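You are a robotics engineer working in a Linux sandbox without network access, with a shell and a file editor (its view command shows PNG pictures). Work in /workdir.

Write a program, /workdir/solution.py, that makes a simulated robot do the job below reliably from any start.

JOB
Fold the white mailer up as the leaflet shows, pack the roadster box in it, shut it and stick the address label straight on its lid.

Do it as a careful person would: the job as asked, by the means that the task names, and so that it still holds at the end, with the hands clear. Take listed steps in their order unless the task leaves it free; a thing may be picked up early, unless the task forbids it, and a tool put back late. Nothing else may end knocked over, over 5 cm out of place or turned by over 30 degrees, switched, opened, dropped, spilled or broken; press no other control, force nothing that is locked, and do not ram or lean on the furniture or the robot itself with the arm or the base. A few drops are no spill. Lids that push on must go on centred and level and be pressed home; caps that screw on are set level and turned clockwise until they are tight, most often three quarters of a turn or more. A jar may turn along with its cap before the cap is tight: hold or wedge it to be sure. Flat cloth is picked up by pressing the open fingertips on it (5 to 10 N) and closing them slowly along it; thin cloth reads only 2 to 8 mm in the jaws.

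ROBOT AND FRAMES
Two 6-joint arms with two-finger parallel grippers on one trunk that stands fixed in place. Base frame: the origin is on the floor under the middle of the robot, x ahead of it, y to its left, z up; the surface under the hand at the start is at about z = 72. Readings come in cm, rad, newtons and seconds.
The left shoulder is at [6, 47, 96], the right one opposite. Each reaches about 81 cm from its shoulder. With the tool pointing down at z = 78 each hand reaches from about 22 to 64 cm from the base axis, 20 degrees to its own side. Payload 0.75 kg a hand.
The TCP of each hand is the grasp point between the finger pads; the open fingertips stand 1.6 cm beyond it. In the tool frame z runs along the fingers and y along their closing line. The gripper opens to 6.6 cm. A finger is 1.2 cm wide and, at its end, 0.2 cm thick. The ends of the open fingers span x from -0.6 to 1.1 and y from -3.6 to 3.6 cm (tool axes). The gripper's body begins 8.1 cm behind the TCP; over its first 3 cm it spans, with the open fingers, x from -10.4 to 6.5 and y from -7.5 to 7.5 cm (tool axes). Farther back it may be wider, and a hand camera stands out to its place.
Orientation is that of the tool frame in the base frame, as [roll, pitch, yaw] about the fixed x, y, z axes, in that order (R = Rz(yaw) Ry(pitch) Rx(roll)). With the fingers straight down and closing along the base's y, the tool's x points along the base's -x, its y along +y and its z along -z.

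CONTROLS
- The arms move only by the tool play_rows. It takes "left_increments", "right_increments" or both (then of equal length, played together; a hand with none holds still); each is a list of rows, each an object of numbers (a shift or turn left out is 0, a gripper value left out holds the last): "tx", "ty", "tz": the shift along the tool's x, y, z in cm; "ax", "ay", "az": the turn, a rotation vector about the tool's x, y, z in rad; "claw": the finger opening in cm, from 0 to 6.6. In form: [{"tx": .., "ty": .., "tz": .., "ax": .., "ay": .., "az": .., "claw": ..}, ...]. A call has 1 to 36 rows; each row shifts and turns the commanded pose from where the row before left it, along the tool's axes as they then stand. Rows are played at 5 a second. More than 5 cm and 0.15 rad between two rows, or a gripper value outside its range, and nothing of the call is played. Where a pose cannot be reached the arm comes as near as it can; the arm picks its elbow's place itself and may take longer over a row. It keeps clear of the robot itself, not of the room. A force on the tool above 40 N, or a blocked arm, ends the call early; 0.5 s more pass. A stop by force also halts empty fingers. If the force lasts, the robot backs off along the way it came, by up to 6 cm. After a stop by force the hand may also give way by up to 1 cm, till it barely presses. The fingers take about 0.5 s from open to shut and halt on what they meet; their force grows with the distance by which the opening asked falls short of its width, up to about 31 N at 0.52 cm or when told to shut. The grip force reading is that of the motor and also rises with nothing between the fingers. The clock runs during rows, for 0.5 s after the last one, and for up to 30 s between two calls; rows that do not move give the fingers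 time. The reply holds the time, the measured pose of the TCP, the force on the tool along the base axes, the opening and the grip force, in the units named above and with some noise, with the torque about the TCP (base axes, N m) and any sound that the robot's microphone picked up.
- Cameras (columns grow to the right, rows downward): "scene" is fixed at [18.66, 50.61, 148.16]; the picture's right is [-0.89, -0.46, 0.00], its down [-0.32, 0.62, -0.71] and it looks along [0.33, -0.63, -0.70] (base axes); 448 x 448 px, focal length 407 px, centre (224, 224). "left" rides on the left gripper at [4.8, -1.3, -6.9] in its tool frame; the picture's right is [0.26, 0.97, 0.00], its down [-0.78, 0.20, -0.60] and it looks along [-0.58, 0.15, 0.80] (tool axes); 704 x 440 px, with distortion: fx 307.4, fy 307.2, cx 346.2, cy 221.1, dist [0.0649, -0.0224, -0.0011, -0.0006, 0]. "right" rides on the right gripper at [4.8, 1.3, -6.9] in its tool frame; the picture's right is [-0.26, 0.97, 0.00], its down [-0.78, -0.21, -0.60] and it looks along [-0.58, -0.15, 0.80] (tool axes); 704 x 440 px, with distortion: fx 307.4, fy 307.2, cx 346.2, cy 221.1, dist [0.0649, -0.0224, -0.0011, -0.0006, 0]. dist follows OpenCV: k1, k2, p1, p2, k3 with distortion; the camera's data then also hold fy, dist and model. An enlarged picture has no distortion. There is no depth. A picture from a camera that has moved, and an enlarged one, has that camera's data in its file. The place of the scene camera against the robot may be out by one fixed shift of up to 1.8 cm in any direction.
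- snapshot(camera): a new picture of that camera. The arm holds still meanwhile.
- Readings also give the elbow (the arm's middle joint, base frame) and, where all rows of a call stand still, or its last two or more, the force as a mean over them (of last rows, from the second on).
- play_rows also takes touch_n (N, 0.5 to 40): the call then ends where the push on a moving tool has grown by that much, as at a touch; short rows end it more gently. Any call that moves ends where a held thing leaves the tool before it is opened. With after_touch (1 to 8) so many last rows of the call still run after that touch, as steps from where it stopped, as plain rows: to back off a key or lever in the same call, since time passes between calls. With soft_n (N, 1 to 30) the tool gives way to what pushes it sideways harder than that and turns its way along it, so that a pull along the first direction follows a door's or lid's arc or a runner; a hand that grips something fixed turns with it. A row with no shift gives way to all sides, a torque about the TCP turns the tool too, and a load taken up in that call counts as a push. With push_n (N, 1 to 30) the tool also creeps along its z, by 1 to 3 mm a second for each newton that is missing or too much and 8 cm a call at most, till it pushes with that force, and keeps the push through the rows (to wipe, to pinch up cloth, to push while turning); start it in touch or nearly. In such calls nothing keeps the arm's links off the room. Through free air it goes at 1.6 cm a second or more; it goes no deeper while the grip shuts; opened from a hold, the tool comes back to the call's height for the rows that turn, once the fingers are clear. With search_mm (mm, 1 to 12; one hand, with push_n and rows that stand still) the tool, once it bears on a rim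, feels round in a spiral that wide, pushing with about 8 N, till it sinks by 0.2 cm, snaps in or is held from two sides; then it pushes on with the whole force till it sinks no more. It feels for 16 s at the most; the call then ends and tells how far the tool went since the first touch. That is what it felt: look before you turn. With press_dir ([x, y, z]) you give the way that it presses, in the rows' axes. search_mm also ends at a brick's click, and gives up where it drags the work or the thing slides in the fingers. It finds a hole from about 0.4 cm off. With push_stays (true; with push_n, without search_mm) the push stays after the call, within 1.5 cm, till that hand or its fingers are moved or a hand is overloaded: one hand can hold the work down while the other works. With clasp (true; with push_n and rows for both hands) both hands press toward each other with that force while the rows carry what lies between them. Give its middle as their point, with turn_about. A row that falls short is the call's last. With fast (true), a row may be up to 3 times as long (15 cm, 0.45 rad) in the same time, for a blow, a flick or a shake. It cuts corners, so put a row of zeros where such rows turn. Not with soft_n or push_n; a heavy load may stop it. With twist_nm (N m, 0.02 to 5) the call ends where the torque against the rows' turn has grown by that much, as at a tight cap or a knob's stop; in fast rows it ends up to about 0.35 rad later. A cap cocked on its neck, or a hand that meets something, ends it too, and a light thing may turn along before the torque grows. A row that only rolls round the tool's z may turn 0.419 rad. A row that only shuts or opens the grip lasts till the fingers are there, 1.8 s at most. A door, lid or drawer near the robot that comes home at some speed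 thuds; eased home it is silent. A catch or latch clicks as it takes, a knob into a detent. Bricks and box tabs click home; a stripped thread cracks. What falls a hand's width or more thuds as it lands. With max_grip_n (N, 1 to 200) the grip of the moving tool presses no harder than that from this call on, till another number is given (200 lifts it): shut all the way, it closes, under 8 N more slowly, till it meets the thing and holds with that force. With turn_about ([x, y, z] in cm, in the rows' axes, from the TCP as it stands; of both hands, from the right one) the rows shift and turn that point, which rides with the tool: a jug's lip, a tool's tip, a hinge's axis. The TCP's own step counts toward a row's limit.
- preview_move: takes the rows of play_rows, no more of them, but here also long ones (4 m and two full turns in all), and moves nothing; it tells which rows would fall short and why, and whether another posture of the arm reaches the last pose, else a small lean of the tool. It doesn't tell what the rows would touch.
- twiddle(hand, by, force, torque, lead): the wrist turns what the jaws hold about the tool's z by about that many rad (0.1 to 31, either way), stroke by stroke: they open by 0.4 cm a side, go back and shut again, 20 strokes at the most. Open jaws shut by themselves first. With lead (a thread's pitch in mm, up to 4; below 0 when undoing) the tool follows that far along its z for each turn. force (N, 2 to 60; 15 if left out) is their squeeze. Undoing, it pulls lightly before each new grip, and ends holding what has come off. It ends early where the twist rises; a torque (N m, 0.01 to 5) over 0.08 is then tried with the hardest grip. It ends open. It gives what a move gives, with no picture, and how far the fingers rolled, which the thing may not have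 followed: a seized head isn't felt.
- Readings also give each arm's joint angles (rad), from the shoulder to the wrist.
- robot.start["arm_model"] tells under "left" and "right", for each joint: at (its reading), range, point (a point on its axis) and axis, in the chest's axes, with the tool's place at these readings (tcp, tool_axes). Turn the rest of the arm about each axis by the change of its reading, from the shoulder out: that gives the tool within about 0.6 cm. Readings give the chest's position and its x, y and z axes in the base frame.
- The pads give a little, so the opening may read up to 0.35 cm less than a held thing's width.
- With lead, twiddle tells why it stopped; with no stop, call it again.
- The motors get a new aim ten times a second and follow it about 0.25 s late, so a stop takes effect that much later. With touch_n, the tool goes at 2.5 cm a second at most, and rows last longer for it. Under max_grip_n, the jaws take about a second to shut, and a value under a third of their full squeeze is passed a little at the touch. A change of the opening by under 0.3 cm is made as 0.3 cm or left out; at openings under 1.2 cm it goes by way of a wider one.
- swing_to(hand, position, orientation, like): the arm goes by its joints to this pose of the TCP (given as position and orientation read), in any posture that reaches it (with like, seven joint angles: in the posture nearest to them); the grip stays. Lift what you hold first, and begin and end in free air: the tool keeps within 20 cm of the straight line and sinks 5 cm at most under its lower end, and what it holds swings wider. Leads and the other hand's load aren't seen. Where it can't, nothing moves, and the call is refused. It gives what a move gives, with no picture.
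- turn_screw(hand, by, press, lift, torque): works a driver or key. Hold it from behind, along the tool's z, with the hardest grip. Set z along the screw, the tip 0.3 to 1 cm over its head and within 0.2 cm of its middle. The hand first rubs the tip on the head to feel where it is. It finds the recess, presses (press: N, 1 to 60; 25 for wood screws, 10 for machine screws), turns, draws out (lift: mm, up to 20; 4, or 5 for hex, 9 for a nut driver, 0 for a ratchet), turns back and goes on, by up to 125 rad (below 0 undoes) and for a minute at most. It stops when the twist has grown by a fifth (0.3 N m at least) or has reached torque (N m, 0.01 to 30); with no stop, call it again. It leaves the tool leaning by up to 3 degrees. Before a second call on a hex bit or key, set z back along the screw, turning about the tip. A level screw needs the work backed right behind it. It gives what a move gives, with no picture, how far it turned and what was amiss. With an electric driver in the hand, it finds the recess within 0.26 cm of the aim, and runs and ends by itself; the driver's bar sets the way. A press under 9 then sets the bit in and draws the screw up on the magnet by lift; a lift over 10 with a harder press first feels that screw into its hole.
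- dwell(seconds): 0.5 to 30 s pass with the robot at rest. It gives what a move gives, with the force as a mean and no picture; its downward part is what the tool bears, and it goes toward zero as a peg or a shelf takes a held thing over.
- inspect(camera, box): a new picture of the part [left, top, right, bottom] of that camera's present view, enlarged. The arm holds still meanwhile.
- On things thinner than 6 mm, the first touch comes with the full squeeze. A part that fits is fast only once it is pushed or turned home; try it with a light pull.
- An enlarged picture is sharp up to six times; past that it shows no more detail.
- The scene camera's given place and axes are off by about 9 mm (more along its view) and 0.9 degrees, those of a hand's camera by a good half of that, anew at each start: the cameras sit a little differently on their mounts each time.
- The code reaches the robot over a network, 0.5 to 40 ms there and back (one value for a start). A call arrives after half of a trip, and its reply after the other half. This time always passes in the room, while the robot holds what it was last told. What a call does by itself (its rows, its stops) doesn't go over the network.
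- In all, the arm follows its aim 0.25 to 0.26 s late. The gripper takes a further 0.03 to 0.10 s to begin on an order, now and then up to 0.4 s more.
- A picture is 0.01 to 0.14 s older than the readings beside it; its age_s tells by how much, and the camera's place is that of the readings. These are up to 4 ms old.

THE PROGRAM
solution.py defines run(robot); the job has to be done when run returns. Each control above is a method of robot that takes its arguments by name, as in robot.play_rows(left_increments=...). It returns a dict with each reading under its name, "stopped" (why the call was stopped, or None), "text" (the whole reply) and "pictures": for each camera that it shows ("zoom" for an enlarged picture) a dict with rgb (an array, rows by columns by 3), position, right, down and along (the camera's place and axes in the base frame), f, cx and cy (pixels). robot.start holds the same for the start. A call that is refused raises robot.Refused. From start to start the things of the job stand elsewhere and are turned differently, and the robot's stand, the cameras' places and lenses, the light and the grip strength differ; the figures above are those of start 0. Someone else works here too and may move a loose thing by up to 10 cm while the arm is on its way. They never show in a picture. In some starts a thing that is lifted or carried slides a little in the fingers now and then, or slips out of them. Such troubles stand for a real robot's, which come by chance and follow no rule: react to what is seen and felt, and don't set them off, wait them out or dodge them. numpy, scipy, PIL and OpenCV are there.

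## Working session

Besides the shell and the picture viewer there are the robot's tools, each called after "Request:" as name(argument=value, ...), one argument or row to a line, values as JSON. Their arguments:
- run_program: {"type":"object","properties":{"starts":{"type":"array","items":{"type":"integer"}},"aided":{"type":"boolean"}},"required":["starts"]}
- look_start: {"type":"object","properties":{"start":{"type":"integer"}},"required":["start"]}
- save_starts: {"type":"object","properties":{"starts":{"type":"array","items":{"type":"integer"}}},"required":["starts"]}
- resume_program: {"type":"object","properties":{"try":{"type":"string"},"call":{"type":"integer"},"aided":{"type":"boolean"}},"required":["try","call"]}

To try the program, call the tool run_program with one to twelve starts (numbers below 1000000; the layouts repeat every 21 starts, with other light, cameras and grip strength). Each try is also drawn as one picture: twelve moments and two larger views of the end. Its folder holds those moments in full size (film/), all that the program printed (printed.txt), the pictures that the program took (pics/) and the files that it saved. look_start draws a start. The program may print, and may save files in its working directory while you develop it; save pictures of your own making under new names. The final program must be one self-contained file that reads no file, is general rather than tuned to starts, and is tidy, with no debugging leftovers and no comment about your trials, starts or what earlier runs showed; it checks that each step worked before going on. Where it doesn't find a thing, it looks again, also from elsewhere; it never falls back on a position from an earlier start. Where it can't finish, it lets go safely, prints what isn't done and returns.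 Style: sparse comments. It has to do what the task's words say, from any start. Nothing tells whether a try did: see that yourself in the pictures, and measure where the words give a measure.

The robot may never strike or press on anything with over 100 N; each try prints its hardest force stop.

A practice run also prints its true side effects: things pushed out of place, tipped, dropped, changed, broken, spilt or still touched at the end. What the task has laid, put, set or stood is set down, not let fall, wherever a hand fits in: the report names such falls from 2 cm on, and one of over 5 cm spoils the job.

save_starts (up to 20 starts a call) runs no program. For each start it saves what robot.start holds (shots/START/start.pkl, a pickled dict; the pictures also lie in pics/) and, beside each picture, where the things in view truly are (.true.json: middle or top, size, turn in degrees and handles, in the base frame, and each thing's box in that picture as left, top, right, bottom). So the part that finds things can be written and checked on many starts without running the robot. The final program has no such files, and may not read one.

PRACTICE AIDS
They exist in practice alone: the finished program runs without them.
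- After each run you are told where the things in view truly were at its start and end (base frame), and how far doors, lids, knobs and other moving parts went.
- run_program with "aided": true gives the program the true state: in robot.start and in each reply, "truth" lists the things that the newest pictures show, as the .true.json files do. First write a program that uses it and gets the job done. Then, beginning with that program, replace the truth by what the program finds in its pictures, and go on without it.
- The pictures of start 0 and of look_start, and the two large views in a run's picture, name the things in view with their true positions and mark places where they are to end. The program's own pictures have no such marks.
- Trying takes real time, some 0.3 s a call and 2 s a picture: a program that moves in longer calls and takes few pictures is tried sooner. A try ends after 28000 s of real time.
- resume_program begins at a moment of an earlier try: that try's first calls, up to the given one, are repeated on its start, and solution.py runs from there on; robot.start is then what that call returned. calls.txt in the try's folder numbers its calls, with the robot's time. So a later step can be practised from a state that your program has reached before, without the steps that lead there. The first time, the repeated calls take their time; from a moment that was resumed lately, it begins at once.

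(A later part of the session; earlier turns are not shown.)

```bash
cd /workdir/src; cat e_job.py
```

```text
"#The job"
BENCH = dict(x=35, y=-1.5, yaw=-90)
DESK = dict(x=40.5, y=-1, yaw=-90)
SHELF = dict(x=57, y=20, yaw=90)
LEVEL = ("x", "y", "yaw")
def low(R):
    """How far the lowest corner of a fingertip lies under its middle."""
    return .6 * abs(R[2, 0])
def between(path): return [(p0 + (p1 - p0) * k, R0 @ rot(rotvec(R0.T @ R1) * k)) for (p0, R0, *_), (p1, R1, *_) in zip(path, path[1:]) for k in np.linspace(0, 1, 8)]
def apart(a, b): return np.hypot(a["x"] - b["x"], a["y"] - b["y"]) + abs(wrap(a["yaw"] - b["yaw"], 180)) / 10
def holding(box, grip, height=0): return np.array([box["x"], box["y"], TABLE + 1.7 + height]), rz(box["yaw"]) @ grip
def taken_along(pose, then, now):
    """Where a thing is after the hand that holds it has moved."""
    turn = np.degrees(rotvec(now[1] @ then[1].T)[2]); x, y, _ = now[0] + rz(turn) @ ([pose["x"], pose["y"], 0] - then[0])
    return dict(x=x, y=y, yaw=pose["yaw"] + turn)
def side_wall(outer, top, inner): return {"right outer": outer, "right top": top, "right inner": inner}
def curled(outer, rest):
    top = min(.7 * rest, 60 + rest / 6)
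    return side_wall(outer, top, rest - top)
class Hands:
    """What is known of the mailer, and the looks and holds that the steps share."""
    def __init__(s, robot):
        s.rig = Rig(robot); s.arm = s.rig.arm; s.state = FLAT | BENCH; s.layouts = []
    def frame(s, hand, pose=()): return Frame(s.state | dict(pose), hand)
    def move(s, hand, path, speed=5, **options): s.rig.move({hand: path}, speed, **options)
    def both(s, hand, pairs, speed=5, **options): s.rig.move(dict(zip((hand, OTHER[hand]), zip(*pairs))), speed, **options)
    def fit(s, views, doubts, reach):
        state, share = fit_mailer(s.state, views, doubts, reach)
        if share > .2: s.state = state
        return share > .2
    def look(s, hand, target, sights, doubts, reach=2.4):
        """Measures the mailer anew; doubts tells by how much the named creases may be off."""
        views = []
        for more in (sights, [(40, 25), (-50, 30)]):
            views += [s.rig.watch(hand, s.frame(hand)(np.array(target))[0], s.state["yaw"] + 90 + SIDE[hand] * (toward - 90), by, 27) for toward, by in more]
            if s.fit(views, doubts, reach) or s.fit(views, doubts, 12): return
        raise Trouble("the mailer is not seen as it should be")
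    def pinch(s, hand, at, force=200):
        """Shuts the fingers gently on card."""
        s.arm[hand].claw = 0; at = (*at[:2], 0)
        s.move(hand, [at], 2, wait=3, max_grip_n=9); s.move(hand, [at], wait=2, max_grip_n=force)
        if not .08 < s.arm[hand].width < 1.3: raise Trouble("the fingers missed the card")
    def reach_down(s, hand, u, v, R, opening, top=CARD):
        m = s.frame(hand); p = np.array([u, v, top + low(R)]); s.rig.goto(hand, [m(p + 7 * UP, R, opening), m(p + UP, R)])
        return p
    def hold_base(s, hand, v, by, opening):
        R = lean(by, 0); m = s.frame(hand); p = s.reach_down(hand, 0, v, R, opening)
        s.move(hand, [m(p, R), m(p, R, None, -10 * UP)], 4)
    def lift_off(s, hand):
        p, R = s.arm[hand].pose(); s.move(hand, [(p + 3 * UP, R), (p + 11 * UP, R)], 15)
    def drag(s, u, top, leans, *poses):
        """Slides the mailer with a fingertip of each hand pressed on it."""
        p = np.array([u, 0, top]); route = [s.state]; paths = {}
        for pose in poses:
            last = route[-1]; count = int(max(abs(pose.get("yaw", last["yaw"]) - last["yaw"]) / 10, apart(last, last | pose) / 5)) + 1
            route += [last | {k: last[k] + (pose[k] - last[k]) * (n + 1) / count for k in pose} for n in range(count)]
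        for hand, arm in s.arm.items():
            options = [[(s.frame(hand, pose)(p)[0], tool(slant(by, -110 * SIDE[hand]), -U)) for pose in route] for by in leans]
            way = min(options, key=lambda way: arm.posture(way)[0] + 8 * way[0][1][2, 2]); at, R = way[0]
            s.rig.goto(hand, [(at + 7 * UP, R, 0), (at + UP, R)], then=way); s.move(hand, [(at, R, None, -6 * UP)]); s.rig.bear(hand, 7)
        for hand, arm in s.arm.items():
            p[2] = arm.pose()[0][2] - TABLE; places = [s.frame(hand, pose)(p)[0] for pose in route]
            paths[hand] = [(b, None, None, 3.5 * (b - a) / max(.5, norm(b - a)) - 8 * UP) for a, b in zip(places, places[1:])] + [(places[-1],), (places[-1] + 9 * UP,)]
        s.rig.move(paths, 7); s.state = route[-1]
class Survey(Hands):
    """Finds the blank, calibrates the arms on it and clears a place to work."""
    def sight(s, hand, toward, by, far, roll):
        """Looks at the flat blank, which tells where the camera truly is."""
        view = s.rig.watch(hand, s.frame(hand)(4 * V)[0], -SIDE[hand] * toward, by, far, roll); place = view.eye, view.axes
        sighting = sight_blank(view, s.state) if len(s.layouts) > 1 else None
        if not sighting:
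            view.eye, view.axes = place; rough = find_blank(view); sighting = rough and sight_blank(view, rough)
        if sighting:
            R = place[1] @ sighting[3].T; x, y, _ = place[0] - R @ sighting[2]
            s.state.update(x=x, y=y, yaw=np.degrees(np.arctan2(R[1, 0], R[0, 0]))); s.layouts[-1][1].append(sighting)
        return bool(sighting)
    def gauge(s, sights, enough):
        """Calibrates both arms on the blank where it now lies."""
        s.layouts.append((s.state, []))
        for hand in SIDE:
            count = 0
            for where in sights:
                if count < enough: count += s.sight(hand, *where)
            s.rig.home(hand)
            if count < 2: raise Trouble("the blank is not seen")
        calibrate(list(s.arm.values()), s.layouts); s.state = dict(s.state)
    def survey(s):
        s.rig.home(*SIDE); s.gauge([(110, 15, 36, None), (165, 22, 32, 1.5), (60, 25, 32, -1.5), (90, 30, 40, None), (130, 30, 30, 0)], 3)
    def see_box(s, near):
        """Looks for the box round a place, then wider, and measures it from above."""
        for x, y, far in ((near["x"], near["y"], 32), (45, 25, 40), (45, 5, 40), (35, 35, 35), (42, -10, 40)):
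            box = find_box(s.rig.watch("left", np.array([x, y, TABLE]), 120, 12, far))
            if box: return box
        raise Trouble("the roadster box is not seen")
    def grip_for(s, box, route):
        """The best way to hold the box, as tool axes in its own, for carrying it through these poses; None if there is none."""
        options = []
        for turn, pitch in grid([0, 180], [0, -15, 15, -30, 30]):
            grip = rz(turn) @ ry(pitch) @ DOWN; path = [holding(box, grip, 9), holding(box, grip)] + [holding(pose, grip, z) for pose, z in route]
            options.append((s.arm["left"].posture(path)[0] + abs(pitch) / 20, grip, path))
        cost, grip, path = min(options, key=lambda option: option[0])
        return (grip, path) if cost < 10 else None
    def draw_box(s, box):
        """Slides the box toward the left shoulder with a fingertip."""
        p = np.array([box["x"], box["y"], TABLE + 3.4]); way = unit([-3, 6, 0]); R = lean(55, 115); p += low(R) * UP
        s.rig.goto("left", [(p + 8 * UP, R, 0), (p + UP, R)]); force = 2 * way - 6 * UP
        s.move("left", [(p,), (p, None, None, force), (p + 7 * way, None, None, force), (p + 7 * way,), (p + 7 * way + 6 * UP,)])
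    def take_box(s, goal, route):
        """Picks the box up after a last look from just above it; gives the grip and the goal, turned the short way."""
        for _ in range(5):
            box = s.box; goal = goal | dict(yaw=box["yaw"] + wrap(goal["yaw"] - box["yaw"], 180)); plan = s.grip_for(box, [(goal, z) for z in route])
            if plan:
                grip, path = plan; s.rig.goto("left", [(*path[0], OPEN)], then=path); s.box = find_box(s.rig.picture("left"))
                if s.box and apart(s.box, box) < 2: break
            else: s.draw_box(box); s.box = None
            s.box = s.box or s.see_box(box)
        else: raise Trouble("the roadster box cannot be taken where it lies")
        box = s.box = s.box | dict(yaw=box["yaw"] + wrap(s.box["yaw"] - box["yaw"], 180))
        s.move("left", [holding(box, grip, 4), holding(box, grip)], 8, free=True); s.move("left", [(*holding(box, grip), 0)], 3, wait=3, max_grip_n=200)
        if not 3.8 < s.arm["left"].width < 4.7: raise Trouble("the roadster box is not held")
        return grip, goal
    def clear_box(s):
        s.box = s.see_box(dict(x=50, y=19))
        if s.box["y"] < SHELF["y"] + 11:
            grip, goal = s.take_box(SHELF, [1.2, 0])
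            s.move("left", [holding(s.box, grip, 1.2), holding(goal, grip, 1.2), holding(goal, grip, .1), (*holding(goal, grip), None, -3 * UP)], 8, carry=True)
            s.box = goal; s.rig.let_go("left", 7, 2, OPEN)
        s.rig.home("left")
    def lay_out(s):
        for _ in range(3):
            s.drag(11.2, CARD, (0, 10, 20, 30), dict(x=np.clip(s.state["x"], 31, BENCH["x"]), y=(s.state["y"] + BENCH["y"]) / 2), BENCH); s.rig.home(*SIDE)
            s.gauge([(90, 20, 24, 0), (150, 35, 24, 2), (30, 35, 24, -2), (100, 50, 24, 1), (60, 50, 24, -1), (180, 15, 26, -2.5), (130, 55, 26, -1)], 7)
            if apart(s.state, BENCH) < 2 and abs(s.state["yaw"] - BENCH["yaw"]) < 5 and s.state["x"] > BENCH["x"] - .8: return
        raise Trouble("the blank does not slide into place")
class Walls(Survey):
    """Raises the front and back walls. The left hand works and the right one holds."""
    def pry_ear(s, end):
        """Presses a fingertip against the ear's cut edge and lifts the ear by friction."""
        m = s.frame("left"); arm = s.arm["left"]; R = tool(slant(8, 0), -V); p = tip_at([13.67, 6.9 * end, .9], R, 5.5, U)
        s.rig.goto("left", [m(p + 4 * UP, R, 5.5), m(p, R)])
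        if not s.rig.touch("left", -UP, 2): raise Trouble("the table was not felt")
        p = m.local(arm.goal[0]); s.rig.bear("right", 25)
        s.move("left", [m(p, None, None, -4 * UP)]); s.rig.jaws("left", 4.3, 2); s.move("left", [m(p, None, None, -6 * U - 5 * UP)], 3)
        s.move("left", [m(p + 4.67 * (slant(90 - a, 0) - U), None, None, -6 * U) for a in (13, 26, 40, 50)])
        p = m.local(arm.goal[0]); arm.claw = OPEN
        s.move("left", [m(p + 1.5 * U + UP), m(p + 3.5 * U + 3 * UP)], max_grip_n=200)
    def lever_wall(s, end, angles, seconds):
        """Slides a finger under the raised ear, takes the ear lightly and turns the wall by it."""
        m = s.frame("left"); R = tool([1, end * angles[0][1], 1], -V)
        def under(u, v, z, opening=OPEN): return m(tip_at([u, end * v, z], R, opening, -UP), R, opening)
        def at(a, behind, force=0):
            along = slant(90 - a, 90 * end); back = np.array([1, end * behind, 1]); ear = unit(back - along * (back @ along))
            push = force * (8 * slant(a, -90 * end) - np.interp(a, [70, 110], [0, 9]) * UP); hinge = [8.5, end * np.interp(a, [45, 120], [5.26, 4.8]), .14]
            return m(hinge + (3 - .3 * end) * along + 1.2 * ear, tool(back, -end * along), 0, push), (*held, None, m.R @ (-push * V - 22 * UP))
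        held = s.arm["right"].goal; first = at(*angles[0])[0]; over = [at(a, behind, 1) for a, behind in angles[1:]]; top, behind = angles[-1]
        s.rig.goto("left", [under(16, 7.4, 4), under(14.3, 7.4, .7)], 8, then=[own for own, _ in over])
        s.move("left", [under(12.6, 7.4, .5), under(11, 7.8, .7), under(9.8, 8, .9, 4), (*first[:2], 1.2)], 4); s.pinch("left", first, 16)
        s.both("left", over); s.rig.dwell(seconds)
        s.both("left", [at(a, behind) for a in np.linspace(top, .62 * top - 5, 4)[1:]], 6); s.rig.let_go("left", 7, 3, 2.5)
    def front_wall(s):
        s.hold_base("right", 2.7, 35, 3.8); s.pry_ear(-1); s.lever_wall(-1, [(a, -.15) for a in range(0, 151, 15)], 8); s.state.update({"front": 85, "right front ear": -18})
        s.lift_off("right"); s.rig.home("right")
        s.look("left", (2, 0, 1), [(-30, 35), (25, 25)], {"front": 25, "left front ear": 15})
        if s.state["front"] < 75: raise Trouble("the front wall does not stand")
        s.rig.home("left")
    def back_wall(s):
        s.hold_base("right", 1.3, 30, OPEN); s.pry_ear(1); s.lever_wall(1, [(0, 0), (15, 0), (30, .2), (45, .4), (62, .7)], .5); m = s.frame("left")
        def at(back, lid, drift=0, off=-.14, opening=0, u=6.5, force=0, raised=0):
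            along, normal = rx(lid).T[1:]; skew = np.interp(back, [15, 60], [12, 30]); R = tool(cos(skew) * (cos(raised) * U + sin(raised) * normal) + sin(skew) * along, -along)
            p = [u, 5.26 - drift, .14] + 4.81 * rx(back)[:, 1] + 5.7 * along - (off + .14) * normal
            return m(tip_at(p, R, opening, -normal), R, opening, force * normal - np.interp(back, [90, 110], [0, 9]) * UP)
        under = [at(30, 30, 0, 2.5, OPEN, 14.5, 0, 20), at(30, 30, 0, 2.5, OPEN, 10, 0, 20), at(30, 30, 0, 1.2, OPEN, 7.5, 0, 18), at(38, 38, 0, 0, OPEN, 6.5, 1, 12), at(50, 50, 0, 0, OPEN, 6.5, 2), at(60, 60, 0, 0, 2.5, 6.5, 2)]
        over = [at(75, 75, .4), at(90, 90, 1.1), at(105, 105, 2), at(115, 115, 2.8), at(125, 123, 3.3), at(135, 128, 3.4), at(141, 125, 3.4)]
        s.rig.goto("left", under[:1], then=under + over); s.move("left", under[1:], 7); s.pinch("left", at(62, 62))
        s.lift_off("right"); s.rig.home("right")
        s.move("left", over, 6); s.rig.dwell(25)
        s.move("left", [at(138, 100, 3.4), at(135, 85, 3.4), at(105, 70, 2.5), at(82, 68, 2)], 8); s.rig.let_go("left", 8, 3)
        s.state.update({"back": 76, "lid": -14, "left back ear": 8, "x": s.state["x"] - 2}); s.rig.height = 21
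        s.look("left", (2, 3, 3), [(-30, 40), (10, 30)], dict(back=12, lid=10, front=6))
        if s.state["back"] < 62: raise Trouble("the back wall does not stand")
        s.rig.home("left")
class Sides(Walls):
    """Folds the ears in and rolls the side walls over them."""
    def hold_back(s, hand, pose):
        """Takes the back wall by one end, sets it upright and slides the mailer to a pose."""
        def at(m, a, opening, out=0):
            along = rx(a)[:, 1]; R = tool(sin(60) * U + cos(60) * along, -along)
            return m([7.2, 5.26, .14] + 3 * along - out * R[:, 2], R, opening)
        m = s.frame(hand); a = s.state["back"]
        s.rig.goto(hand, [at(m, a, 4, 9), at(m, a, 4)], 8); s.pinch(hand, at(m, a, 0))
        s.state.update(pose, back=91); s.move(hand, [at(m, 91, 0), at(s.frame(hand), 91, 0)]); s.rig.bear(hand, 15)
    def hold_side(s, hand, pose):
        """Takes a finished side wall and slides the mailer to a pose."""
        R = tool(slant(35, -90), -V); p = np.array([8.49, 0, 2.2]); m = s.frame(hand)
        s.rig.goto(hand, [m(p - 7 * R[:, 2], R, 4), m(p, R)], 8); s.pinch(hand, m(p, R))
        s.state.update(pose); s.move(hand, [s.frame(hand)(p, R)]); s.rig.bear(hand, 15)
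    def fold_ear(s, hand, wall, seconds):
        m = s.frame(hand); end = 1 if wall == "back" else -1; name = f"right {wall} ear"
        def at(e, r=3.3, out=0):
            R = lean(52, np.interp(e, [0, 130], [12, -15] if end > 0 else [3, 0]))
            return m(against({wall: max(86, s.state[wall]), name: e}, name, 8.5 + r, 6.96 * end, R) - out * R[:, 2], R, 0)
        path = [at(e) for e in (10, 35, 60, 80, 100, 120, 132, 143)]
        first = min(0, s.state[f"{hand} {wall} ear"]) - 15
        s.rig.goto(hand, [at(first, 3.8, 5), at(first, 3.5)], then=path); s.move(hand, path, 6); s.rig.dwell(seconds)
        s.move(hand, [at(125), at(100), at(65), at(62, 3.3, 5)], 8); s.state[f"{hand} {wall} ear"] = 82
    def sweep(s, hand):
        """Tips the mailer to get a finger under the side flap, and bends the flap up."""
        m = s.frame(hand); R = lean(50, 0); held = s.arm[OTHER[hand]].pose()
        def at(outer, rest, r=3): return m(against(curled(outer, rest), "right inner", 14.31 + r, 0, R), R, 0)
        tipped = turned(*held, m(-8.83 * U)[0], m.R @ -V, 6.5 * SIDE[hand])
        path = [at(18, 28, 3.2), at(30, 40, 3.2), at(50, 40), at(75, 36), at(88, 40), at(90, 60), at(90, 85)]
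        s.rig.goto(hand, [m([23, 0, 4], R, 0)], then=path)
        s.both(hand, [(m([21, 0, 1.3]), tipped), (m([18, 0, 1.3]), tipped), (at(9, 14, 3.2), held), (at(9, 14, 3.2), (*held, None, -20 * UP))])
        s.move(hand, path, 6); s.move(hand, [at(80, 55), at(55, 45), at(35, 35)], 12); s.rig.leave(hand, 4)
        s.state.update({f"{hand} outer": 47, f"{hand} top": 32, f"{hand} inner": 2})
    def square_front(s, hand):
        """Pushes the front wall upright, or its ear would stand too high for the side wall to roll over."""
        m = s.frame(hand); R = tool(slant(5, -90), U)
        def at(a, force=0): return m(against({"front": a}, "front", 5, -9, R), R, 0, force * V)
        s.rig.goto(hand, [(at(68)[0] + 4 * UP, *at(68)[1:]), at(68)]); s.move(hand, [at(85), at(100, 3)], 3, wait=10); s.move(hand, [at(72)]); s.rig.leave(hand, 4)
        s.state["front"] = 88
    def roll(s, hand):
        """Rolls the side flap over the ears between the fingers, squeezes it together and presses its tabs home."""
        m = s.frame(hand); v = -.6
        def at(outer, top, inner, r, by=0, behind=25):
            Q = tool([sin(by), -.12, cos(by)], slant(90, 90 - 1.9 * by)); folds = side_wall(outer, top, inner); axes = placed(folds)["right inner"][0]
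            tip = against(folds, "right inner", 14.31 + r, v, Q, 0, -U, 1.2); opening = min(6.2, behind - tip[0])
            return m(tip_at(tip, Q, opening, -U), Q, opening, (outer > 80) * (behind > 9) * axes @ [7, 0, 10] / (r + .7))
        if s.state[hand + " inner"] < 30: over = [at(20, 18, 4, 3, 18), at(42, 30, 4, 1.5, 18), at(60, 38, 8, 1.4, 18), at(84, 48, 10, 1.4, 14), at(90, 62, 12, 1.5, 8), at(91, 85, 14, 1.7, 3), at(91, 105, 18, 2, 0, 11), at(91, 100, 36, 2.5, 0, 9.4), at(91, 96, 54, 3, 0, 9)]
        else: over = [at(25, 30, 45, 1.5, 18), at(45, 44, 60, 1.5, 18), at(65, 54, 66, 1.6, 16), at(85, 66, 70, 1.9, 8), at(91, 82, 70, 2.6, 0, 9.4), at(91, 88, 70, 3.2, 0, 9)]
        s.rig.goto(hand, over[:1], then=over); s.rig.heard = ""
        for x in over[1:]: s.move(hand, [x])
        s.lock(hand)
    def lock(s, hand):
        """Squeezes the rolled wall together low down, then bears on its inner face and rubs it down till the tabs click."""
        m = s.frame(hand); held = s.arm[OTHER[hand]].pose(); R = tool([0, -.12, 1], V); v = -.6
        def at(opening, u, z, out=0, down=0): return m([u + opening / 2, v, z], R, opening, out * U - down * UP), (*held, None, m.R @ (-out * U - 15 * UP))
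        s.both(hand, [at(2.8, 6.2, 1.4), at(1.8, 7.2, 1.4)], 2)
        for most in (13, 16, 19, 16):
            s.both(hand, [at(1.3, 7.7, 1.5)], 2, wait=2)
            if s.arm[hand].width > 1.55: s.rig.jaws(hand, 0, 2)
            s.both(hand, [at(2.4, 7.3, 1.5, 3)], 2)
            for out in np.arange(4, most + 1, 3): s.both(hand, [at(2.4, 7.8, 1.5, k, .6 * k) for k in out + np.arange(-2, 1)], 1)
            s.both(hand, [at(2.4, 8, .9, most, most - 1)], 1, wait=2)
            if "click" in s.rig.heard: break
        s.both(hand, [at(2.4, 7.6, 1), at(3.5, 6.7, 1.2), at(3.5, 6.7, 7)], 8, wait=1)
        if "click" not in s.rig.heard: raise Trouble(f"the {hand} wall did not click home")
        R = R @ rz(-45 * SIDE[hand]); s.move(hand, [m([8.3, v, 7], R, 0), m([8.3, v, 5.4], R, 0, -5 * UP)], 8)
        s.move(hand, [m([8.3, v, 5.2], R, 0, -25 * UP)], 4, wait=4); s.move(hand, [m([8.3, v, 9], R)], 10)
        s.state.update({f"{hand} {name}": angle for name, angle in (("outer", 89.5), ("top", 85), ("inner", 94), ("front ear", 89.5), ("back ear", 89.5))})
    def side(s, hand):
        ears = [f"{hand} {wall} ear" for wall in ("back", "front")]; sights = [(-25, 35), (15, 15)]
        s.look(hand, (7, 0, 2), sights, dict(front=6, back=3, lid=6) | dict.fromkeys(ears, 8), 1.2)
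        for wall in ("back", "front"): s.fold_ear(hand, wall, 6)
        s.look(hand, (7, 0, 2), sights, dict.fromkeys(ears, 12), 1.2)
        s.sweep(hand)
        if hand == "left": s.square_front(hand)
        s.roll(hand)
        s.look(hand, (5, 0, 2), sights, {}, 1.2)
    def left_side(s):
        s.hold_back("right", dict(x=35, y=4, yaw=-90)); s.side("left"); s.rig.let_go("right", 9); s.rig.home("right")
    def right_side(s):
        s.hold_side("left", dict(x=35, y=6, yaw=-90)); s.side("right"); s.rig.home("right")
        R, p = tool(slant(35, -90), -V), np.array([8.49, 0, 2.2]); s.state.update(x=37, y=0, yaw=-90)
        s.move("left", [s.arm["left"].pose(), s.frame("left")(p, R)]); s.rig.let_go("left", 7)
class Lid(Sides):
    """Packs the box and shuts the lid."""
    def pack(s):
        s.look("left", (0, 3, 3), [(-40, 35), (0, 20)], dict(back=4, lid=8, flap=6))
        m = s.frame("left"); s.box = s.see_box(s.box); grip, goal = s.take_box(s.state, [7, 0]); R = holding(goal, grip)[1]
        def at(u, v, z): return m([u, v, 1.7 + z])[0], R
        s.move("left", [holding(s.box, grip, 1.2), at(17, -1.5, 1.2), at(16, -1.5, 6), at(0, -1.5, 6), at(0, -.7, 4.8)], 8, carry=True)
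        s.move("left", [at(0, -.7, .4), (*at(0, -.7, .3), None, -3 * UP)], wait=1)
        s.rig.jaws("left", 5.1, 2); s.move("left", [at(0, -.9, 5.3), at(0, -3, 10)], 10)
    def on_flap(s, m, folds, by, opening=0, force=0):
        Q, t = placed(folds)["flap"]; R = tool(cos(by) * Q @ V + sin(by) * U, -U if by > 20 else U)
        return m(Q @ [4, 22.2, .14] + t, R, opening, -force * placed(folds)["lid"][0] @ V)
    def hold_flap(s, hand, by, lid):
        """Takes the tuck flap, sets the lid upright and presses the mailer down through it."""
        m = s.frame(hand); upright = s.state | dict(lid=lid, flap=0); p = s.on_flap(m, s.state, by, 4)[0]
        then = [s.on_flap(m, upright | dict(lid=lid - .12 * a, flap=a), by) for a in ([0] if by > 20 else range(0, 101, 20))]; R = then[0][1]
        s.rig.goto(hand, [(p - 5 * R[:, 2], R, 4), (p, R)], 8, then=then); s.pinch(hand, (p, R))
        s.move(hand, [(p, R, 0, -12 * UP), s.on_flap(m, upright, by, 0, 14)], 4); s.state = upright
        s.look(OTHER[hand], (2, 5, 8), [(-10, 60), (-50, 45)], dict(lid=10, flap=12))
        since = s.arm[hand].pose(); s.state.update(lid=10, flap=0); s.move(hand, [s.on_flap(s.frame(hand), s.state, by, 0, 18)], 4)
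        s.state["y"] += s.arm[hand].pose()[0][1] - since[0][1]; s.state["lid"] = 8
    def fold_wing(s, hand):
        """Pushes the wing round with one finger and squeezes it against the lid with the other."""
        holder = s.arm[OTHER[hand]]; held, push, since = holder.goal, holder.push, holder.pose()
        def at(e, force=6, opening=5, r=3, out=0):
            R = lean(55, np.interp(e, [0, 90], [22, 8])); folds = s.state | {"right wing": e}; m = s.frame(hand, taken_along(s.state, since, holder.pose()))
            own = m(against(folds, "right wing", 7.71 + r, 16.2, R, opening, -V) - out * R[:, 2], R, opening, force * placed(folds)["right wing"][0][:, 2])
            return own, (*held, None, push - own[3])
        steps = [(10, 3, 5, 2.7), (35, 6, 5, 2.7), (60,), (80,), (100,), (120, 6, 3.8), (135, 3, 2.7)]
        s.rig.goto(hand, [at(-18, 0, 5, 2.9, 5)[0], at(-18, 0, 5, 2.7)[0]], then=[at(*step)[0] for step in steps])
        for step in steps: s.both(hand, [at(*step)], 6)
        s.both(hand, [at(162, 0, 1.1)], 2, wait=5)
        s.both(hand, [at(125, 0, 4), at(100, 0), at(80, 0), at(76, 0, 5, 3, 6)], 8); s.state[hand + " wing"] = 90
    def left_wing(s):
        s.look("left", (0, 6, 10), [(-10, 60), (-50, 45)], dict(back=4, lid=8, flap=6)); s.rig.home("left")
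        s.hold_flap("right", 30, 6); s.fold_wing("left"); s.rig.let_go("right", 6, 0, 3); s.rig.home("right"); s.state["lid"] = 2
    def right_wing(s):
        s.look("left", (0, 6, 10), [(-10, 60), (-50, 45)], {"lid": 8, "flap": 6, "left wing": 12})
        s.hold_flap("left", 6, 0); s.fold_wing("right"); s.rig.home("right")
        m = s.frame("left")
        def at(a): return s.on_flap(m, s.state | dict(lid=-.12 * a, flap=a), 6, 0, 10)
        s.move("left", [at(a) for a in (15, 30, 45, 60, 80, 100)], 7, wait=3); s.move("left", [at(80), at(60)], 9)
        s.rig.let_go("left", 4, 3, 3); s.state.update(lid=-6, flap=51)
    def shut(s):
        s.look("left", (0, 6, 10), [(-10, 60), (-50, 45)], {"lid": 8, "flap": 10, "right wing": 12}); s.rig.home("left")
        m = s.frame("right"); R = lean(55, 30); p = np.array([4.5, 5.65, 2.8]); arm = s.arm["left"]
        s.rig.goto("right", [m(p + [3, 4, 5], R, 0), m(p + 1.5 * V, R), m(p, R)], 8); stop = s.arm["right"].goal; m = s.frame("left")
        def axes(lid): return placed(s.state | dict(lid=lid))["lid"]
        def at(lid, flap, inward=0, down=0, wider=0, out=0):
            by = np.interp(lid, [20, 60], [10, 22]); R = tool(slant(by, -90), U); across = rx(by)[:, 1]; Q, t = axes(lid)
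            tip = spot(s.state | dict(lid=lid, flap=flap), "flap", .5, 22.4); opening = min(5, (t - tip) @ Q[:, 2] / (Q[:, 2] @ across)) + wider
            push = Q @ [0, -inward, down]; shove = max(0, push[1] + .3 * push[2]) * np.array([-.35, 1, 0])
            return m(tip + across * opening / 2 - out * R[:, 2], R, opening, push + shove * U), (*stop, None, m.R @ -shove)
        lid, flap = s.state["lid"], s.state["flap"]
        path = [at(lid, flap, 0, 0, 1.5), at(lid + 6, 75, 4, 0, 1.2), at(12, 92, 8, 1, .6), at(25, 104, 8.5, 3), at(40, 112, 8.5, 3), at(52, 115, 8.5, 3)]
        s.rig.goto("left", [at(lid, flap - 12, 0, 0, 1.5, 2)[0]], then=[own for own, _ in path + [at(77, 112)]]); s.both("left", path)
        inward = np.clip(8 + 2 * (m.local(arm.pose()[0]) - m.local(arm.goal[0])) @ axes(52)[0][:, 1], 5, 11)
        s.both("left", [at(64, 114, inward, 3), at(76, 110, inward - 1, 5, -.4)])
        p, R = arm.pose(); hinge = np.array([0, 5.26, 4.95]); rear = m.local(tip_at(p, R, arm.width, -m.R[:, 1])) - hinge; now = np.degrees(np.arctan2(-rear[1], rear[2]))
        def on(lid, by, opening, down):
            R = tool(slant(by, -90), U)
            return m(tip_at(rx(lid - now) @ rear + hinge, R, opening, V), R, opening, down * axes(lid)[0][:, 2]), stop
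        s.both("left", [on(now, 12, arm.claw + .6, 5), on(now + 1, 6, 5.5, 6)], 2)
        s.both("left", [on(84, 6, 5.5, 9), on(90, 6, 5.5, 14), on(90, 6, 5.5, 22)], 3, wait=3)
        s.rig.leave("left", 4, 3); s.rig.leave("right", 6, 4); s.rig.home("right"); s.state.update(lid=91, flap=88); s.rig.height = 0
        s.look("left", (0, 0, 4), [(-50, 40), (0, 20)], dict(lid=6)); s.rig.home("left")
class Job(Lid):
    """Labels the mailer."""
    def see_label(s):
        for x, y, far in ((49, -38, 30), (42, -32, 34), (52, -46, 34), (40, -48, 34)):
            label = find_label(s.rig.watch("right", np.array([x, y, TABLE + 7.5]), 180, 15, far))
            if label: break
        else: raise Trouble("the label is not seen")
        views = [s.rig.watch("right", np.array([label[k] for k in "xyz"]), toward, 25, 21) for toward in (-150, 110)]
        label = refine(LABEL, label, dict(x=2, y=2, z=1, yaw=10), views, (15, 10, 6, 6), [papery(view) for view in views])
        return refine(LABEL, label, dict(x=.2, y=.2, z=.2, yaw=1), views, (2, 1.5))
    def label_lid(s):
        if apart(s.state, DESK) > 2:
            s.drag(6, 4.85, (25, 35), DESK); s.rig.home("right"); s.look("left", (0, 0, 4), [(-50, 40), (0, 20)], dict(lid=4)); s.rig.home("left")
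        label = s.see_label(); m = Frame(label, "right"); p = np.array([0, -3, label["z"] - TABLE]); lid = s.frame("right"); top = 4.85; options = []
        for camera in (U, -U):
            R, Q = (tool(slant(a, -90), camera) for a in (65, 45))
            path = [m(p - 5 * R[:, 2], R, 2.5), m(p, R)]; over = between([m(p + 9 * UP, R), lid([2.1, -.3, top + 12], Q), lid([2.1, -2.6, top + 1.2], Q), lid([2.1, -5.5, top + 1.6], Q)])
            options.append((s.arm["right"].posture(path + over)[0], path, over, R, Q))
        _, path, over, R, Q = min(options, key=lambda option: option[0])
        s.rig.goto("right", path, 5, then=over); s.move("right", [m(p, R, 0)], 2, wait=3)
        s.move("right", [m(p + step, R) for step in ([0, .1, 1], [0, .5, 2.5], [0, 1, 5], [0, 0, 9])], 4)
        def at(v, z, opening=0): return lid([2.1, v, top + z], Q, opening)
        o = s.frame("left"); P = lean(50, 15); spot_ = np.array([-2.1, 2.4, top + low(P)])
        s.rig.goto("left", [o(spot_ + [8, 0, 7], P, 0)])
        s.move("right", [at(-.3, 12), at(-.3, 8)], 12); s.move("right", [at(-.3, 6)], 6)
        s.move("right", [at(-.3, 5.4), at(-1.2, 4.2), at(-2, 2.7), at(-2.6, 1.2)], 3)
        s.move("left", [o(spot_ + [1, 0, 2]), o(spot_ + .3 * UP), o(spot_, None, None, -8 * UP)])
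        s.move("right", [at(-2.6, 1.4, 1.4)], 2, wait=2); s.move("right", [at(-4, 1.4, 1.4), at(-5.5, 1.6, 1.4)], 3); s.rig.leave("right", 3, 6); s.rig.home("right")
        for u, v in ((2.1, 0), (2.1, -3), (.1, -3), (4.1, -3), (4.1, 3.2), (.1, 3.2)):
            p = np.array([-u, v, spot_[2]])
            s.move("left", [(s.arm["left"].goal[0] + 1.5 * UP,), o(p + 1.5 * UP), o(p + .2 * UP), o(p, None, None, -8 * UP)], 6, wait=1)
        s.rig.leave("left", 8, 4); s.look("left", (0, 0, 4), [(-50, 20), (0, 20)], dict(lid=6)); s.rig.home("left")
STEPS = [("find the blank", Job.survey), ("clear a place", Job.clear_box), ("lay the blank out", Job.lay_out), ("raise the front wall", Job.front_wall), ("raise the back wall", Job.back_wall),
         ("lock the left side", Job.left_side), ("lock the right side", Job.right_side), ("pack the box", Job.pack), ("fold the left wing", Job.left_wing), ("fold the right wing", Job.right_wing),
         ("shut the lid", Job.shut), ("stick the label on", Job.label_lid)]
```

```bash
cd /workdir/src; cat b_rig.py; cat z_dev.py
```

```text
class Rig:
    """Moves both arms. A waypoint is (place, axes, opening, force); what is left out stays, except the force."""
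    def __init__(s, robot):
        s.robot = robot; s.height = 0; s.heard = ""
        s.arm = {hand: Arm(hand, robot.start) for hand in SIDE}
    def call(s, name, **arguments):
        try: reply = getattr(s.robot, name)(**arguments)
        except s.robot.Refused as refusal: raise Refusal(str(refusal)) from None
        for arm in s.arm.values(): arm.read(reply)
        s.heard += reply["text"]
        return reply
    def dwell(s, seconds): s.call("dwell", seconds=seconds)
    def spread(s, paths, speed):
        """Cuts the legs of the paths into steps of equal time; also tells to which leg each step belongs."""
        now = {hand: (*s.arm[hand].goal, s.arm[hand].claw, s.arm[hand].push) for hand in paths}
        steps = {hand: [] for hand in paths}; legs = []
        for leg in range(max(map(len, paths.values()))):
            then = {}; count = 1
            for hand, path in paths.items():
                given = [*path[min(leg, len(path) - 1)], None, None, None]
                then[hand] = [old if new is None else new for old, new in zip([*now[hand][:3], ZERO], given)]
                (p0, R0, _, f0), (p1, R1, _, f1) = now[hand], then[hand]
                need = max(5 * norm(p1 - p0) / speed, np.degrees(norm(rotvec(R0.T @ R1))) / min(5.5, .8 * speed), norm(f1 - f0) / max(4, speed))
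                count = max(count, int(np.ceil(need - 1e-6)))
            for hand in paths:
                (p0, R0, w0, f0), (p1, R1, w1, f1) = now[hand], then[hand]; turn = rotvec(R0.T @ R1)
                steps[hand] += [(p0 + (p1 - p0) * k, R0 @ rot(turn * k), w0 + (w1 - w0) * k, f0 + (f1 - f0) * k) for k in np.arange(1, count + 1) / count]
            now = then; legs += [leg] * count
        return steps, legs
    def lead(s, arm, steps):
        """The commands that make a soft arm follow these steps and press with their forces, and its state after them."""
        q, run, preload = arm.wanted, arm.run, arm.preload; ahead = arm.ordered - q - preload
        orders = [(*forward(arm.hand, arm.ordered), arm.claw)]
        for p, R, claw, force in steps:
            new = arm.solve(p, R, q)
            if new is None or leeway(new) < 0: raise Trouble(f"the {arm.hand} hand cannot reach {p.round()}")
            load = jacobian(arm.hand, new + arm.errors[:6]).T @ force / STIFFNESS
            step = new - q + (load - preload) * (np.abs(load) > np.abs(preload)); q, preload = new, load
            run = np.where(step * run < -1e-12, step, run + step)
            ahead = ahead + np.clip(-arm.lag(q, run) - ahead, -.03, .03) * np.clip(np.abs(run) / .003, 0, 1)
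            orders.append((*forward(arm.hand, q + ahead + preload), claw))
        return orders, dict(wanted=q, ordered=q + ahead + preload, run=run, goal=(p, R), claw=claw, push=force, preload=preload)
    def move(s, paths, speed=5., wait=0, free=False, carry=False, **options):
        steps, legs = s.spread(paths, speed); legs += legs[-1:] * wait
        plans = {hand: s.lead(s.arm[hand], steps[hand] + steps[hand][-1:] * wait) for hand in paths}
        rows = {hand: [] for hand in paths}; leg_of_row = []
        for i, leg in enumerate(legs):
            changes = {}
            for hand, (orders, _) in plans.items():
                (p0, R0, _), (p1, R1, claw) = orders[i:i + 2]; changes[hand] = R0.T @ (p1 - p0), rotvec(R0.T @ R1), np.clip(claw, 0, OPEN)
            count = 1 + int(max(max(norm(shift) / 4.8, norm(turn) / .14) for shift, turn, _ in changes.values())); leg_of_row += [leg] * count
            for hand, (shift, turn, claw) in changes.items():
                rows[hand] += [row(*rot(-turn * k / count) @ shift / count, *turn / count, claw) for k in range(count)]
        for first in range(0, len(leg_of_row), 36):
            reply = s.call("play_rows", **{hand + "_increments": rows[hand][first:first + 36] for hand in rows}, **options); why = reply["stopped"]
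            if why and not carry and "left the tool" in why:
                at = re.search(r"row (\d+)", why); leg = leg_of_row[min(first + (int(at[1]) - 1 if at else 0), len(leg_of_row) - 1)]
                s.take_up(paths)
                return s.move({hand: path[min(leg, len(path) - 1):] for hand, path in paths.items()}, speed, wait, free, **options)
            if why or "out of reach" in reply["text"]: raise Trouble(why or "a pose was out of reach")
        for hand, (_, state) in plans.items():
            arm = s.arm[hand]; vars(arm).update(state)
            if norm(arm.pose()[0] - arm.goal[0]) > (1.5 if free else 3.5): raise Trouble(f"the {hand} hand did not get there")
            if free: arm.learn()
    def take_up(s, moving):
        """A stop resets both arms' commands, so a hand that was holding has to press again."""
        for hand, arm in s.arm.items():
            goal, push = arm.goal, arm.push; s.sync(hand)
            if hand not in moving and push.any(): s.move({hand: [(*goal, None, push)]})
    def touch(s, hand, way, most, force=3., speed=1.5):
        """Moves straight on till the tool meets something, and tells whether it did."""
        arm = s.arm[hand]; R = forward(hand, arm.ordered)[1]; count = int(np.ceil(5 * most / speed))
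        why = s.call("play_rows", **{hand + "_increments": [row(*R.T @ way * most / count)] * count}, touch_n=force)["stopped"]
        if why and "as was asked" not in why: raise Trouble(why)
        s.sync(hand)
        return bool(why)
    def jaws(s, hand, claw, rows=1, **options):
        s.arm[hand].claw = claw
        if s.call("play_rows", **{hand + "_increments": [dict(claw=claw)] * rows}, **options)["stopped"]: s.take_up([hand])
    def swing(s, hand, q, splits=2):
        arm = s.arm[hand]; run = q - arm.q; ordered = q - arm.lag(q, run); p, R = forward(hand, ordered)
        try: reply = s.call("swing_to", hand=hand, position=p.tolist(), orientation=Rotation.from_matrix(R).as_euler("xyz").tolist(), like=np.insert(ordered, 2, 0).tolist())
        except Refusal:
            if not splits: raise
            s.swing(hand, (q + arm.q) / 2, splits - 1)
            return s.swing(hand, q, splits - 1)
        if "left the tool" in (reply["stopped"] or ""): return s.swing(hand, q, splits)
        if reply["stopped"]: raise Trouble(reply["stopped"])
        arm.settle(q, ordered, run)
    def sync(s, hand): s.swing(hand, s.arm[hand].q, 0)
    def aloft(s, hand, q):
        """The posture above this one in which the wrist can turn without sweeping anything."""
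        arm = s.arm[hand]; p, R = arm.pose(q); wrist = p - (HAND + TIP[2]) * R[:, 2] - shoulder(hand)
        rise = max(0, max(10, s.height + 2) - wrist[2]); flat = wrist * [1, 1, 0]
        shift = rise * UP - flat * max(0, 1 - np.sqrt(57 ** 2 - (wrist[2] + rise) ** 2) / norm(flat)) * (rise > 0)
        for k in np.linspace(0, 1, 9)[1:]:
            new = arm.solve(p + k * shift, R, q)
            if new is not None: q = np.clip(new, LIMITS[0] + .05, LIMITS[1] - .05)
        return q
    def travel(s, hand, q, claw=None):
        """Up, over by the joints, and down."""
        arm = s.arm[hand]; here = s.aloft(hand, arm.q); there = s.aloft(hand, q)
        def straight(q):
            try: s.swing(hand, q, 0)
            except Refusal: s.move({hand: [arm.pose(q)]}, 15)
        if norm(arm.pose(here)[0] - arm.pose()[0]) > 2: straight(here)
        lower = norm(arm.pose(there)[0] - arm.pose(q)[0]) > 2; s.swing(hand, there if lower else q)
        if claw is not None and abs(claw - arm.claw) > .05: s.jaws(hand, claw, max_grip_n=200)
        if lower: straight(q)
    def goto(s, hand, path, speed=10, then=()):
        """Travels to the first waypoint, in a posture that also suits those after it, and follows the path."""
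        arm = s.arm[hand]; cost, q = arm.posture([*path, *then])
        if q is None or leeway(q) < 0: raise Trouble(f"the {hand} hand cannot reach {path[-1][0].round()}")
        s.travel(hand, q, path[0][2]); arm.goal = path[0][:2]
        if path[1:]: s.move({hand: path[1:]}, speed, free=True)
    def home(s, *hands):
        for hand in hands: s.goto(hand, [(np.array([26, -38 * SIDE[hand], 95.]), DOWN, None)])
    def leave(s, hand, back=6, up=0):
        p, R = s.arm[hand].goal; p = p - R[:, 2] * back
        s.move({hand: [(p,), (p + up * UP,)]}, 15)
    def bear(s, hand, force):
        s.sync(hand); s.move({hand: [(*s.arm[hand].goal, None, -force * UP)]}, 4)
    def let_go(s, hand, back, up=0, opening=4):
        s.move({hand: [s.arm[hand].pose()]}, 8); s.jaws(hand, opening, max_grip_n=200); s.leave(hand, back, up)
    def room(s, hand, q):
        """How far the open hand is from the other arm, the robot's platform and the things on the table."""
        other = s.arm[OTHER[hand]]; own = np.vstack(hand_parts(*s.arm[hand].pose(q), OPEN))[::5]
        platform = np.maximum(own[:, 0] - 18, own[:, 2] - 84).min(); leaflet = np.maximum(58 - own[:, 0], own[:, 2] - 100).min()
        return min(cdist(own, np.vstack(other.parts(other.q, other.claw))[::3]).min() - 3, platform, leaflet, own[:, 2].min() - TABLE - max(8, s.height))
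    def watch(s, hand, target, toward, by, far=30, roll=None):
        """Takes a picture of a place, from as near to the asked direction as the arm can get."""
        arm = s.arm[hand]; sight = arm.mount[1] @ [0, -sin(14), cos(14)]; options = []
        for swerve, tip, turn, more in grid([0, -25, 25], [0, -12, 12], np.arange(0, 360, 30), [0, 5]):
            back = slant(by + tip, toward + swerve); R = tool(back, slant(90, turn)) @ tool(-sight, U).T
            cost, q = arm.posture([(target + (far + more) * back - R @ arm.mount[0], R)])
            if q is None or leeway(q) < .1: continue
            cost += np.abs(q - arm.q)[3:].sum() / 2 if roll is None else 6 * abs(q[5] - roll)
            options.append((cost + abs(swerve) * sin(by) / 5 + abs(tip) / 5 + more / 2, q))
        for _, q in sorted(options, key=lambda option: option[0]):
            if s.room(hand, q) > 1.5:
                s.travel(hand, q, OPEN)
                return s.picture(hand)
        raise Trouble(f"the {hand} hand finds no place to look from")
    def picture(s, hand):
        arm = s.arm[hand]; picture = s.robot.snapshot(camera=hand)["pictures"][hand]; R = camera_axes(picture) @ arm.mount[1].T
        arm.sharpen(picture["position"] - R @ (arm.mount[0] + TIP), R)
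        return View(s, hand, picture)
def row(*values): return dict(zip(("tx", "ty", "tz", "ax", "ay", "az", "claw"), map(float, values)))

import pickle, time as _time, traceback, sys
np.set_printoptions(precision=2, suppress=True, linewidth=200)
_log = open("log.txt", "w", buffering=1)
def log(*a): print(*a, file=_log)
TRUE = {"front": "front wall", "back": "back wall", "lid": "lid", "flap": "tuck flap"}
for _h in SIDE: TRUE |= {f"{_h} {a}": f"{_h} {b}" for a, b in (("front ear", "front ear"), ("back ear", "back ear"), ("wing", "lid wing"), ("outer", "outer wall"), ("top", "wall top"), ("inner", "inner wall"))}
def short(n): return n if n in ("x", "y", "yaw", "lid", "flap") else "".join(w[0] for w in n.split()).upper()
class Count:
    def __init__(s, robot): s.r = robot; s.n = 0; s.start = robot.start; s.Refused = robot.Refused; s.T = {}; s.fresh = set(); s.t = 0; s.note(robot.start)
    def note(s, r):
        new = {t["name"]: t for t in r.get("truth", [])}; s.T.update(new); s.fresh = set(new); s.t = r.get("t", s.t)
    def __getattr__(s, k):
        def call(**kw):
            try: r = getattr(s.r, k)(**kw)
            except s.Refused as e: log("  ! refused", k, str(e)[:150]); raise
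            s.n += 1; s.note(r)
            t = [l for l in r["text"].split("\n") if l and "joints allow" not in l and not re.match(r"(t|(left_|right_|chest|truth|scene|zoom|left|right)[a-z_ ]*):", l)]
            if t and k not in ("inspect", "snapshot") and "as was asked" not in t[0]: log("  !", s.n, " ".join(t).replace("; the commanded pose is now the measured one", "")[:170])
            return r
        return call
class D: job = robot = None; views = []; offset = ZERO, 0.; stage = ""; notes = []; last = {}
def true_state(raw=False):
    T = D.robot.T
    if "white mailer" not in T: return {}
    m = T["white mailer"]; out = dict(x=m["centre"][0], y=m["centre"][1], yaw=m["yaw"])
    if not raw: out = mine(out)
    return out | {k: T["white mailer " + v]["now"] for k, v in TRUE.items() if "white mailer " + v in T}
def mine(pose):
    t, a = D.offset; x, y, _ = rz(a) @ [pose["x"], pose["y"], 0] + t
    return dict(x=x, y=y, yaw=pose["yaw"] + a)
def arms(): return {h: pickle.loads(pickle.dumps(a)) for h, a in D.job.arm.items()}
def plain(a): return dict(vars(a))
_picture = Rig.picture
def picture(s, hand):
    v = _picture(s, hand); v.index = D.robot.n
    D.views.append(dict(n=D.robot.n, stage=D.stage, hand=hand, arms={h: pickle.loads(pickle.dumps(plain(a))) for h, a in s.arm.items()}, lens={k: x for k, x in v.lens.items() if k != "rgb"},
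                        png=cv2.imencode(".png", v.lens["rgb"])[1], T=dict(D.robot.T), fresh=set(D.robot.fresh), state=dict(D.job.state), true=true_state(), offset=D.offset))
    return v
Rig.picture = picture
_calibrate = calibrate
def calibrate(arms, layouts):
    t0 = _time.process_time(); left = _calibrate(arms, layouts); T = true_state(True); S = layouts[-1][0]
    if T: D.offset = np.array([S["x"] - T["x"], S["y"] - T["y"], 0]), 0.
    log("  calibrate", left.round(1), "off", D.offset[0][:2], "yaw", round(S["yaw"] - T.get("yaw", 0), 1), f"{_time.process_time() - t0:.1f}s")
    return left
_sight = Job.sight
def sight(s, hand, *where):
    ok = _sight(s, hand, *where)
    if not ok: log("  no sighting", hand, where, D.robot.n)
    return ok
Job.sight = sight
def diff(S, T): return " ".join(f"{short(k)}={T[k]:.{1 if k in 'xy' else 0}f}{S[k] - T[k]:+.{2 if k in 'xy' else 1 if k == 'yaw' else 0}f}" for k in T if k in LEVEL or abs(S[k] - T[k]) > 3)
_fit_mailer = fit_mailer
def fit_mailer(state, views, doubts, reach):
    t0 = _time.process_time(); out, share = _fit_mailer(state, views, doubts, reach); t0 = _time.process_time() - t0
    if CHEAT: D.robot.snapshot(camera="scene")
    T = true_state(); D.notes.append(dict(views=[v.index for v in views], state=dict(state), doubts=doubts, reach=reach, out=out, share=share, true=T, stage=D.stage))
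    log(f"  fit {[v.index for v in views]} r{reach} share {share:.2f} {t0:.1f}s", diff(out, T) if T else " ".join(f"{short(k)}={x:.{1 if k in LEVEL else 0}f}" for k, x in out.items() if k in LEVEL or k in doubts))
    if CHEAT and T and any(abs(out[k] - T[k]) > (.4 if k in "xy" else 2 if k == "yaw" else 6) for k in T): return out | T, 1
    return out, 1 if CHEAT else share
def watched(cls, name):
    f = getattr(cls, name)
    def g(s, *a, **k):
        if name in ("roll", "sweep", "fold_wing", "pry_ear", "take_box"): mark("_".join([name] + [str(x) for x in a[:1] if isinstance(x, (str, int))]))
        out = f(s, *a, **k); shot(" ".join([name] + [str(x) for x in a[:2] if isinstance(x, (str, int))])); return out
    g.__name__ = name; setattr(cls, name, g)
for _n in "drag pry_ear lever_wall pinch hold_back hold_side fold_ear sweep roll take_box hold_flap fold_wing".split(): watched(Job, _n)
def shot(tag, w=70):
    if not SHOTS: return
    sc = D.scene; d = np.array([D.job.state["x"], D.job.state["y"], 76]) - sc["position"]; c = np.clip(np.array([d @ sc["right"], d @ sc["down"]]) / (d @ sc["along"]) * sc["f"] + 224, w, 448 - w)
    im = np.ascontiguousarray(D.robot.inspect(camera="scene", box=[int(c[0] - w), int(c[1] - w), int(c[0] + w), int(c[1] + w)])["pictures"]["zoom"]["rgb"]).copy()
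    cv2.putText(im, f"{D.robot.n} {tag}", (5, 20), 0, .7, (255, 255, 0), 2); cv2.imwrite(f"d{D.robot.n:04d}.png", im[..., ::-1])
    log(f"  [{D.robot.n}] {tag}:", changes())
def at(hand, tag=""):
    m = D.job.frame(hand); a = D.job.arm[hand]; p = m.local(a.pose()[0]); log("   ", tag, hand[0], "tip", p, "err", p - m.local(a.goal[0]), "w", a.width)
_move = Rig.move
def move(s, paths, *a, **k):
    try: _move(s, paths, *a, **k)
    finally:
        if TRACE:
            f = sys._getframe(1)
            while f.f_code.co_name in ("move", "both", "goto", "g"): f = f.f_back
            out = []
            for h in paths:
                m = D.job.frame(h); arm = s.arm[h]; p = m.local(arm.pose()[0]); out.append(f"{h[0]} {p.round(1)} e{(p - m.local(arm.goal[0])).round(1)} w{arm.width:.1f}")
            if any(x in f.f_code.co_name for x in TRACE.split(",")) or TRACE == "1": log(f"     {D.robot.n} {f.f_code.co_name}", re.sub(r"\[ +", "[", re.sub(" +", " ", " | ".join(out))), changes(), foot(list(paths)[0]) if f.f_code.co_name == "lock" else "")
Rig.move = move
def foot(h):
    T = true_state(); a = [T[f"{h} {k}"] for k in ("outer", "top", "inner")]; return f"<{a[0]:.1f} {a[1]:.1f} sum {sum(a):.1f}>"
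def changes():
    T = true_state(); out = " ".join(f"{short(k)}={x:.{1 if k in 'xy' else 0}f}" for k, x in T.items() if abs(x - D.last.get(k, 0)) > (.15 if k in "xy" else .9))
    D.last = {k: x if abs(x - D.last.get(k, 0)) > (.15 if k in "xy" else .9) else D.last.get(k, 0) for k, x in T.items()}; return out
def freeze(job):
    layouts = [(pose, [(x[0].hand, *x[1:]) for x in sightings]) for pose, sightings in job.layouts]
    return pickle.dumps(dict(job={k: x for k, x in vars(job).items() if k not in ("rig", "arm", "layouts")}, layouts=layouts, rig={k: x for k, x in vars(job.rig).items() if k not in ("robot", "arm", "heard")},
                             arms={h: plain(a) for h, a in job.arm.items()}, n=D.robot.n, T=D.robot.T, offset=D.offset, scene=D.scene))
def thaw(job, blob):
    m = pickle.loads(blob); vars(job).update(m["job"]); vars(job.rig).update(m["rig"])
    for h, a in job.arm.items(): vars(a).update(m["arms"][h])
    job.layouts = [(pose, [(job.arm[x[0]], *x[1:]) for x in sightings]) for pose, sightings in m["layouts"]]
    D.robot.n, D.robot.T, D.offset, D.scene = m["n"], m["T"], m["offset"], m["scene"]
def mark(key):
    if key not in D.marks: D.marks[key] = dict(key=key, n=D.robot.n, blob=freeze(D.job), lenses=D.lenses); pickle.dump(D.marks, open("marks.pkl", "wb"))
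def run(robot):
    D.robot = Count(robot); t0 = _time.time(); marks = D.marks = {}
    if RESUME: robot.start["pictures"] = robot.start.get("pictures") or {}; D.robot.start = dict(robot.start, pictures=RESUME["lenses"])
    job = D.job = Job(D.robot); lenses = D.lenses = {h: {k: x for k, x in p.items() if k != "rgb"} for h, p in D.robot.start["pictures"].items()}; D.scene = lenses["scene"]
    if RESUME: thaw(job, RESUME["blob"])
    try:
        first = RESUME and RESUME["key"]
        if DO: names = dict(globals(), s=job, THEN=None); exec(DO, names); first = names["THEN"] or "never"
        for name, step in STEPS + EXTRA:
            key = step.__name__
            if first and key != first: continue
            first = None; mark(key)
            log(f"== {key} @{D.robot.n} sim {D.robot.t:.0f} real {_time.time() - t0:.0f} cpu {_time.process_time():.0f}"); D.stage = key
            if key == UNTIL: break
            (job.attempt if RETRY else lambda step: step(job))(step)
        log(f"== end @{D.robot.n} sim {D.robot.t:.0f} real {_time.time() - t0:.0f} cpu {_time.process_time():.0f}")
    except Exception:
        log("STOPPED", " < ".join(f"{f.name}:{f.lineno}" for f in traceback.extract_tb(sys.exc_info()[2])[:0:-1]), repr(sys.exc_info()[1]))
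        try:
            for h in SIDE: at(h)
            shot("stop")
            for h in SIDE: job.rig.picture(h)
        except Exception as e: log(repr(e))
    finally: pickle.dump(D.views, open("views.pkl", "wb")); pickle.dump(D.notes, open("notes.pkl", "wb"))
EXTRA = []
```

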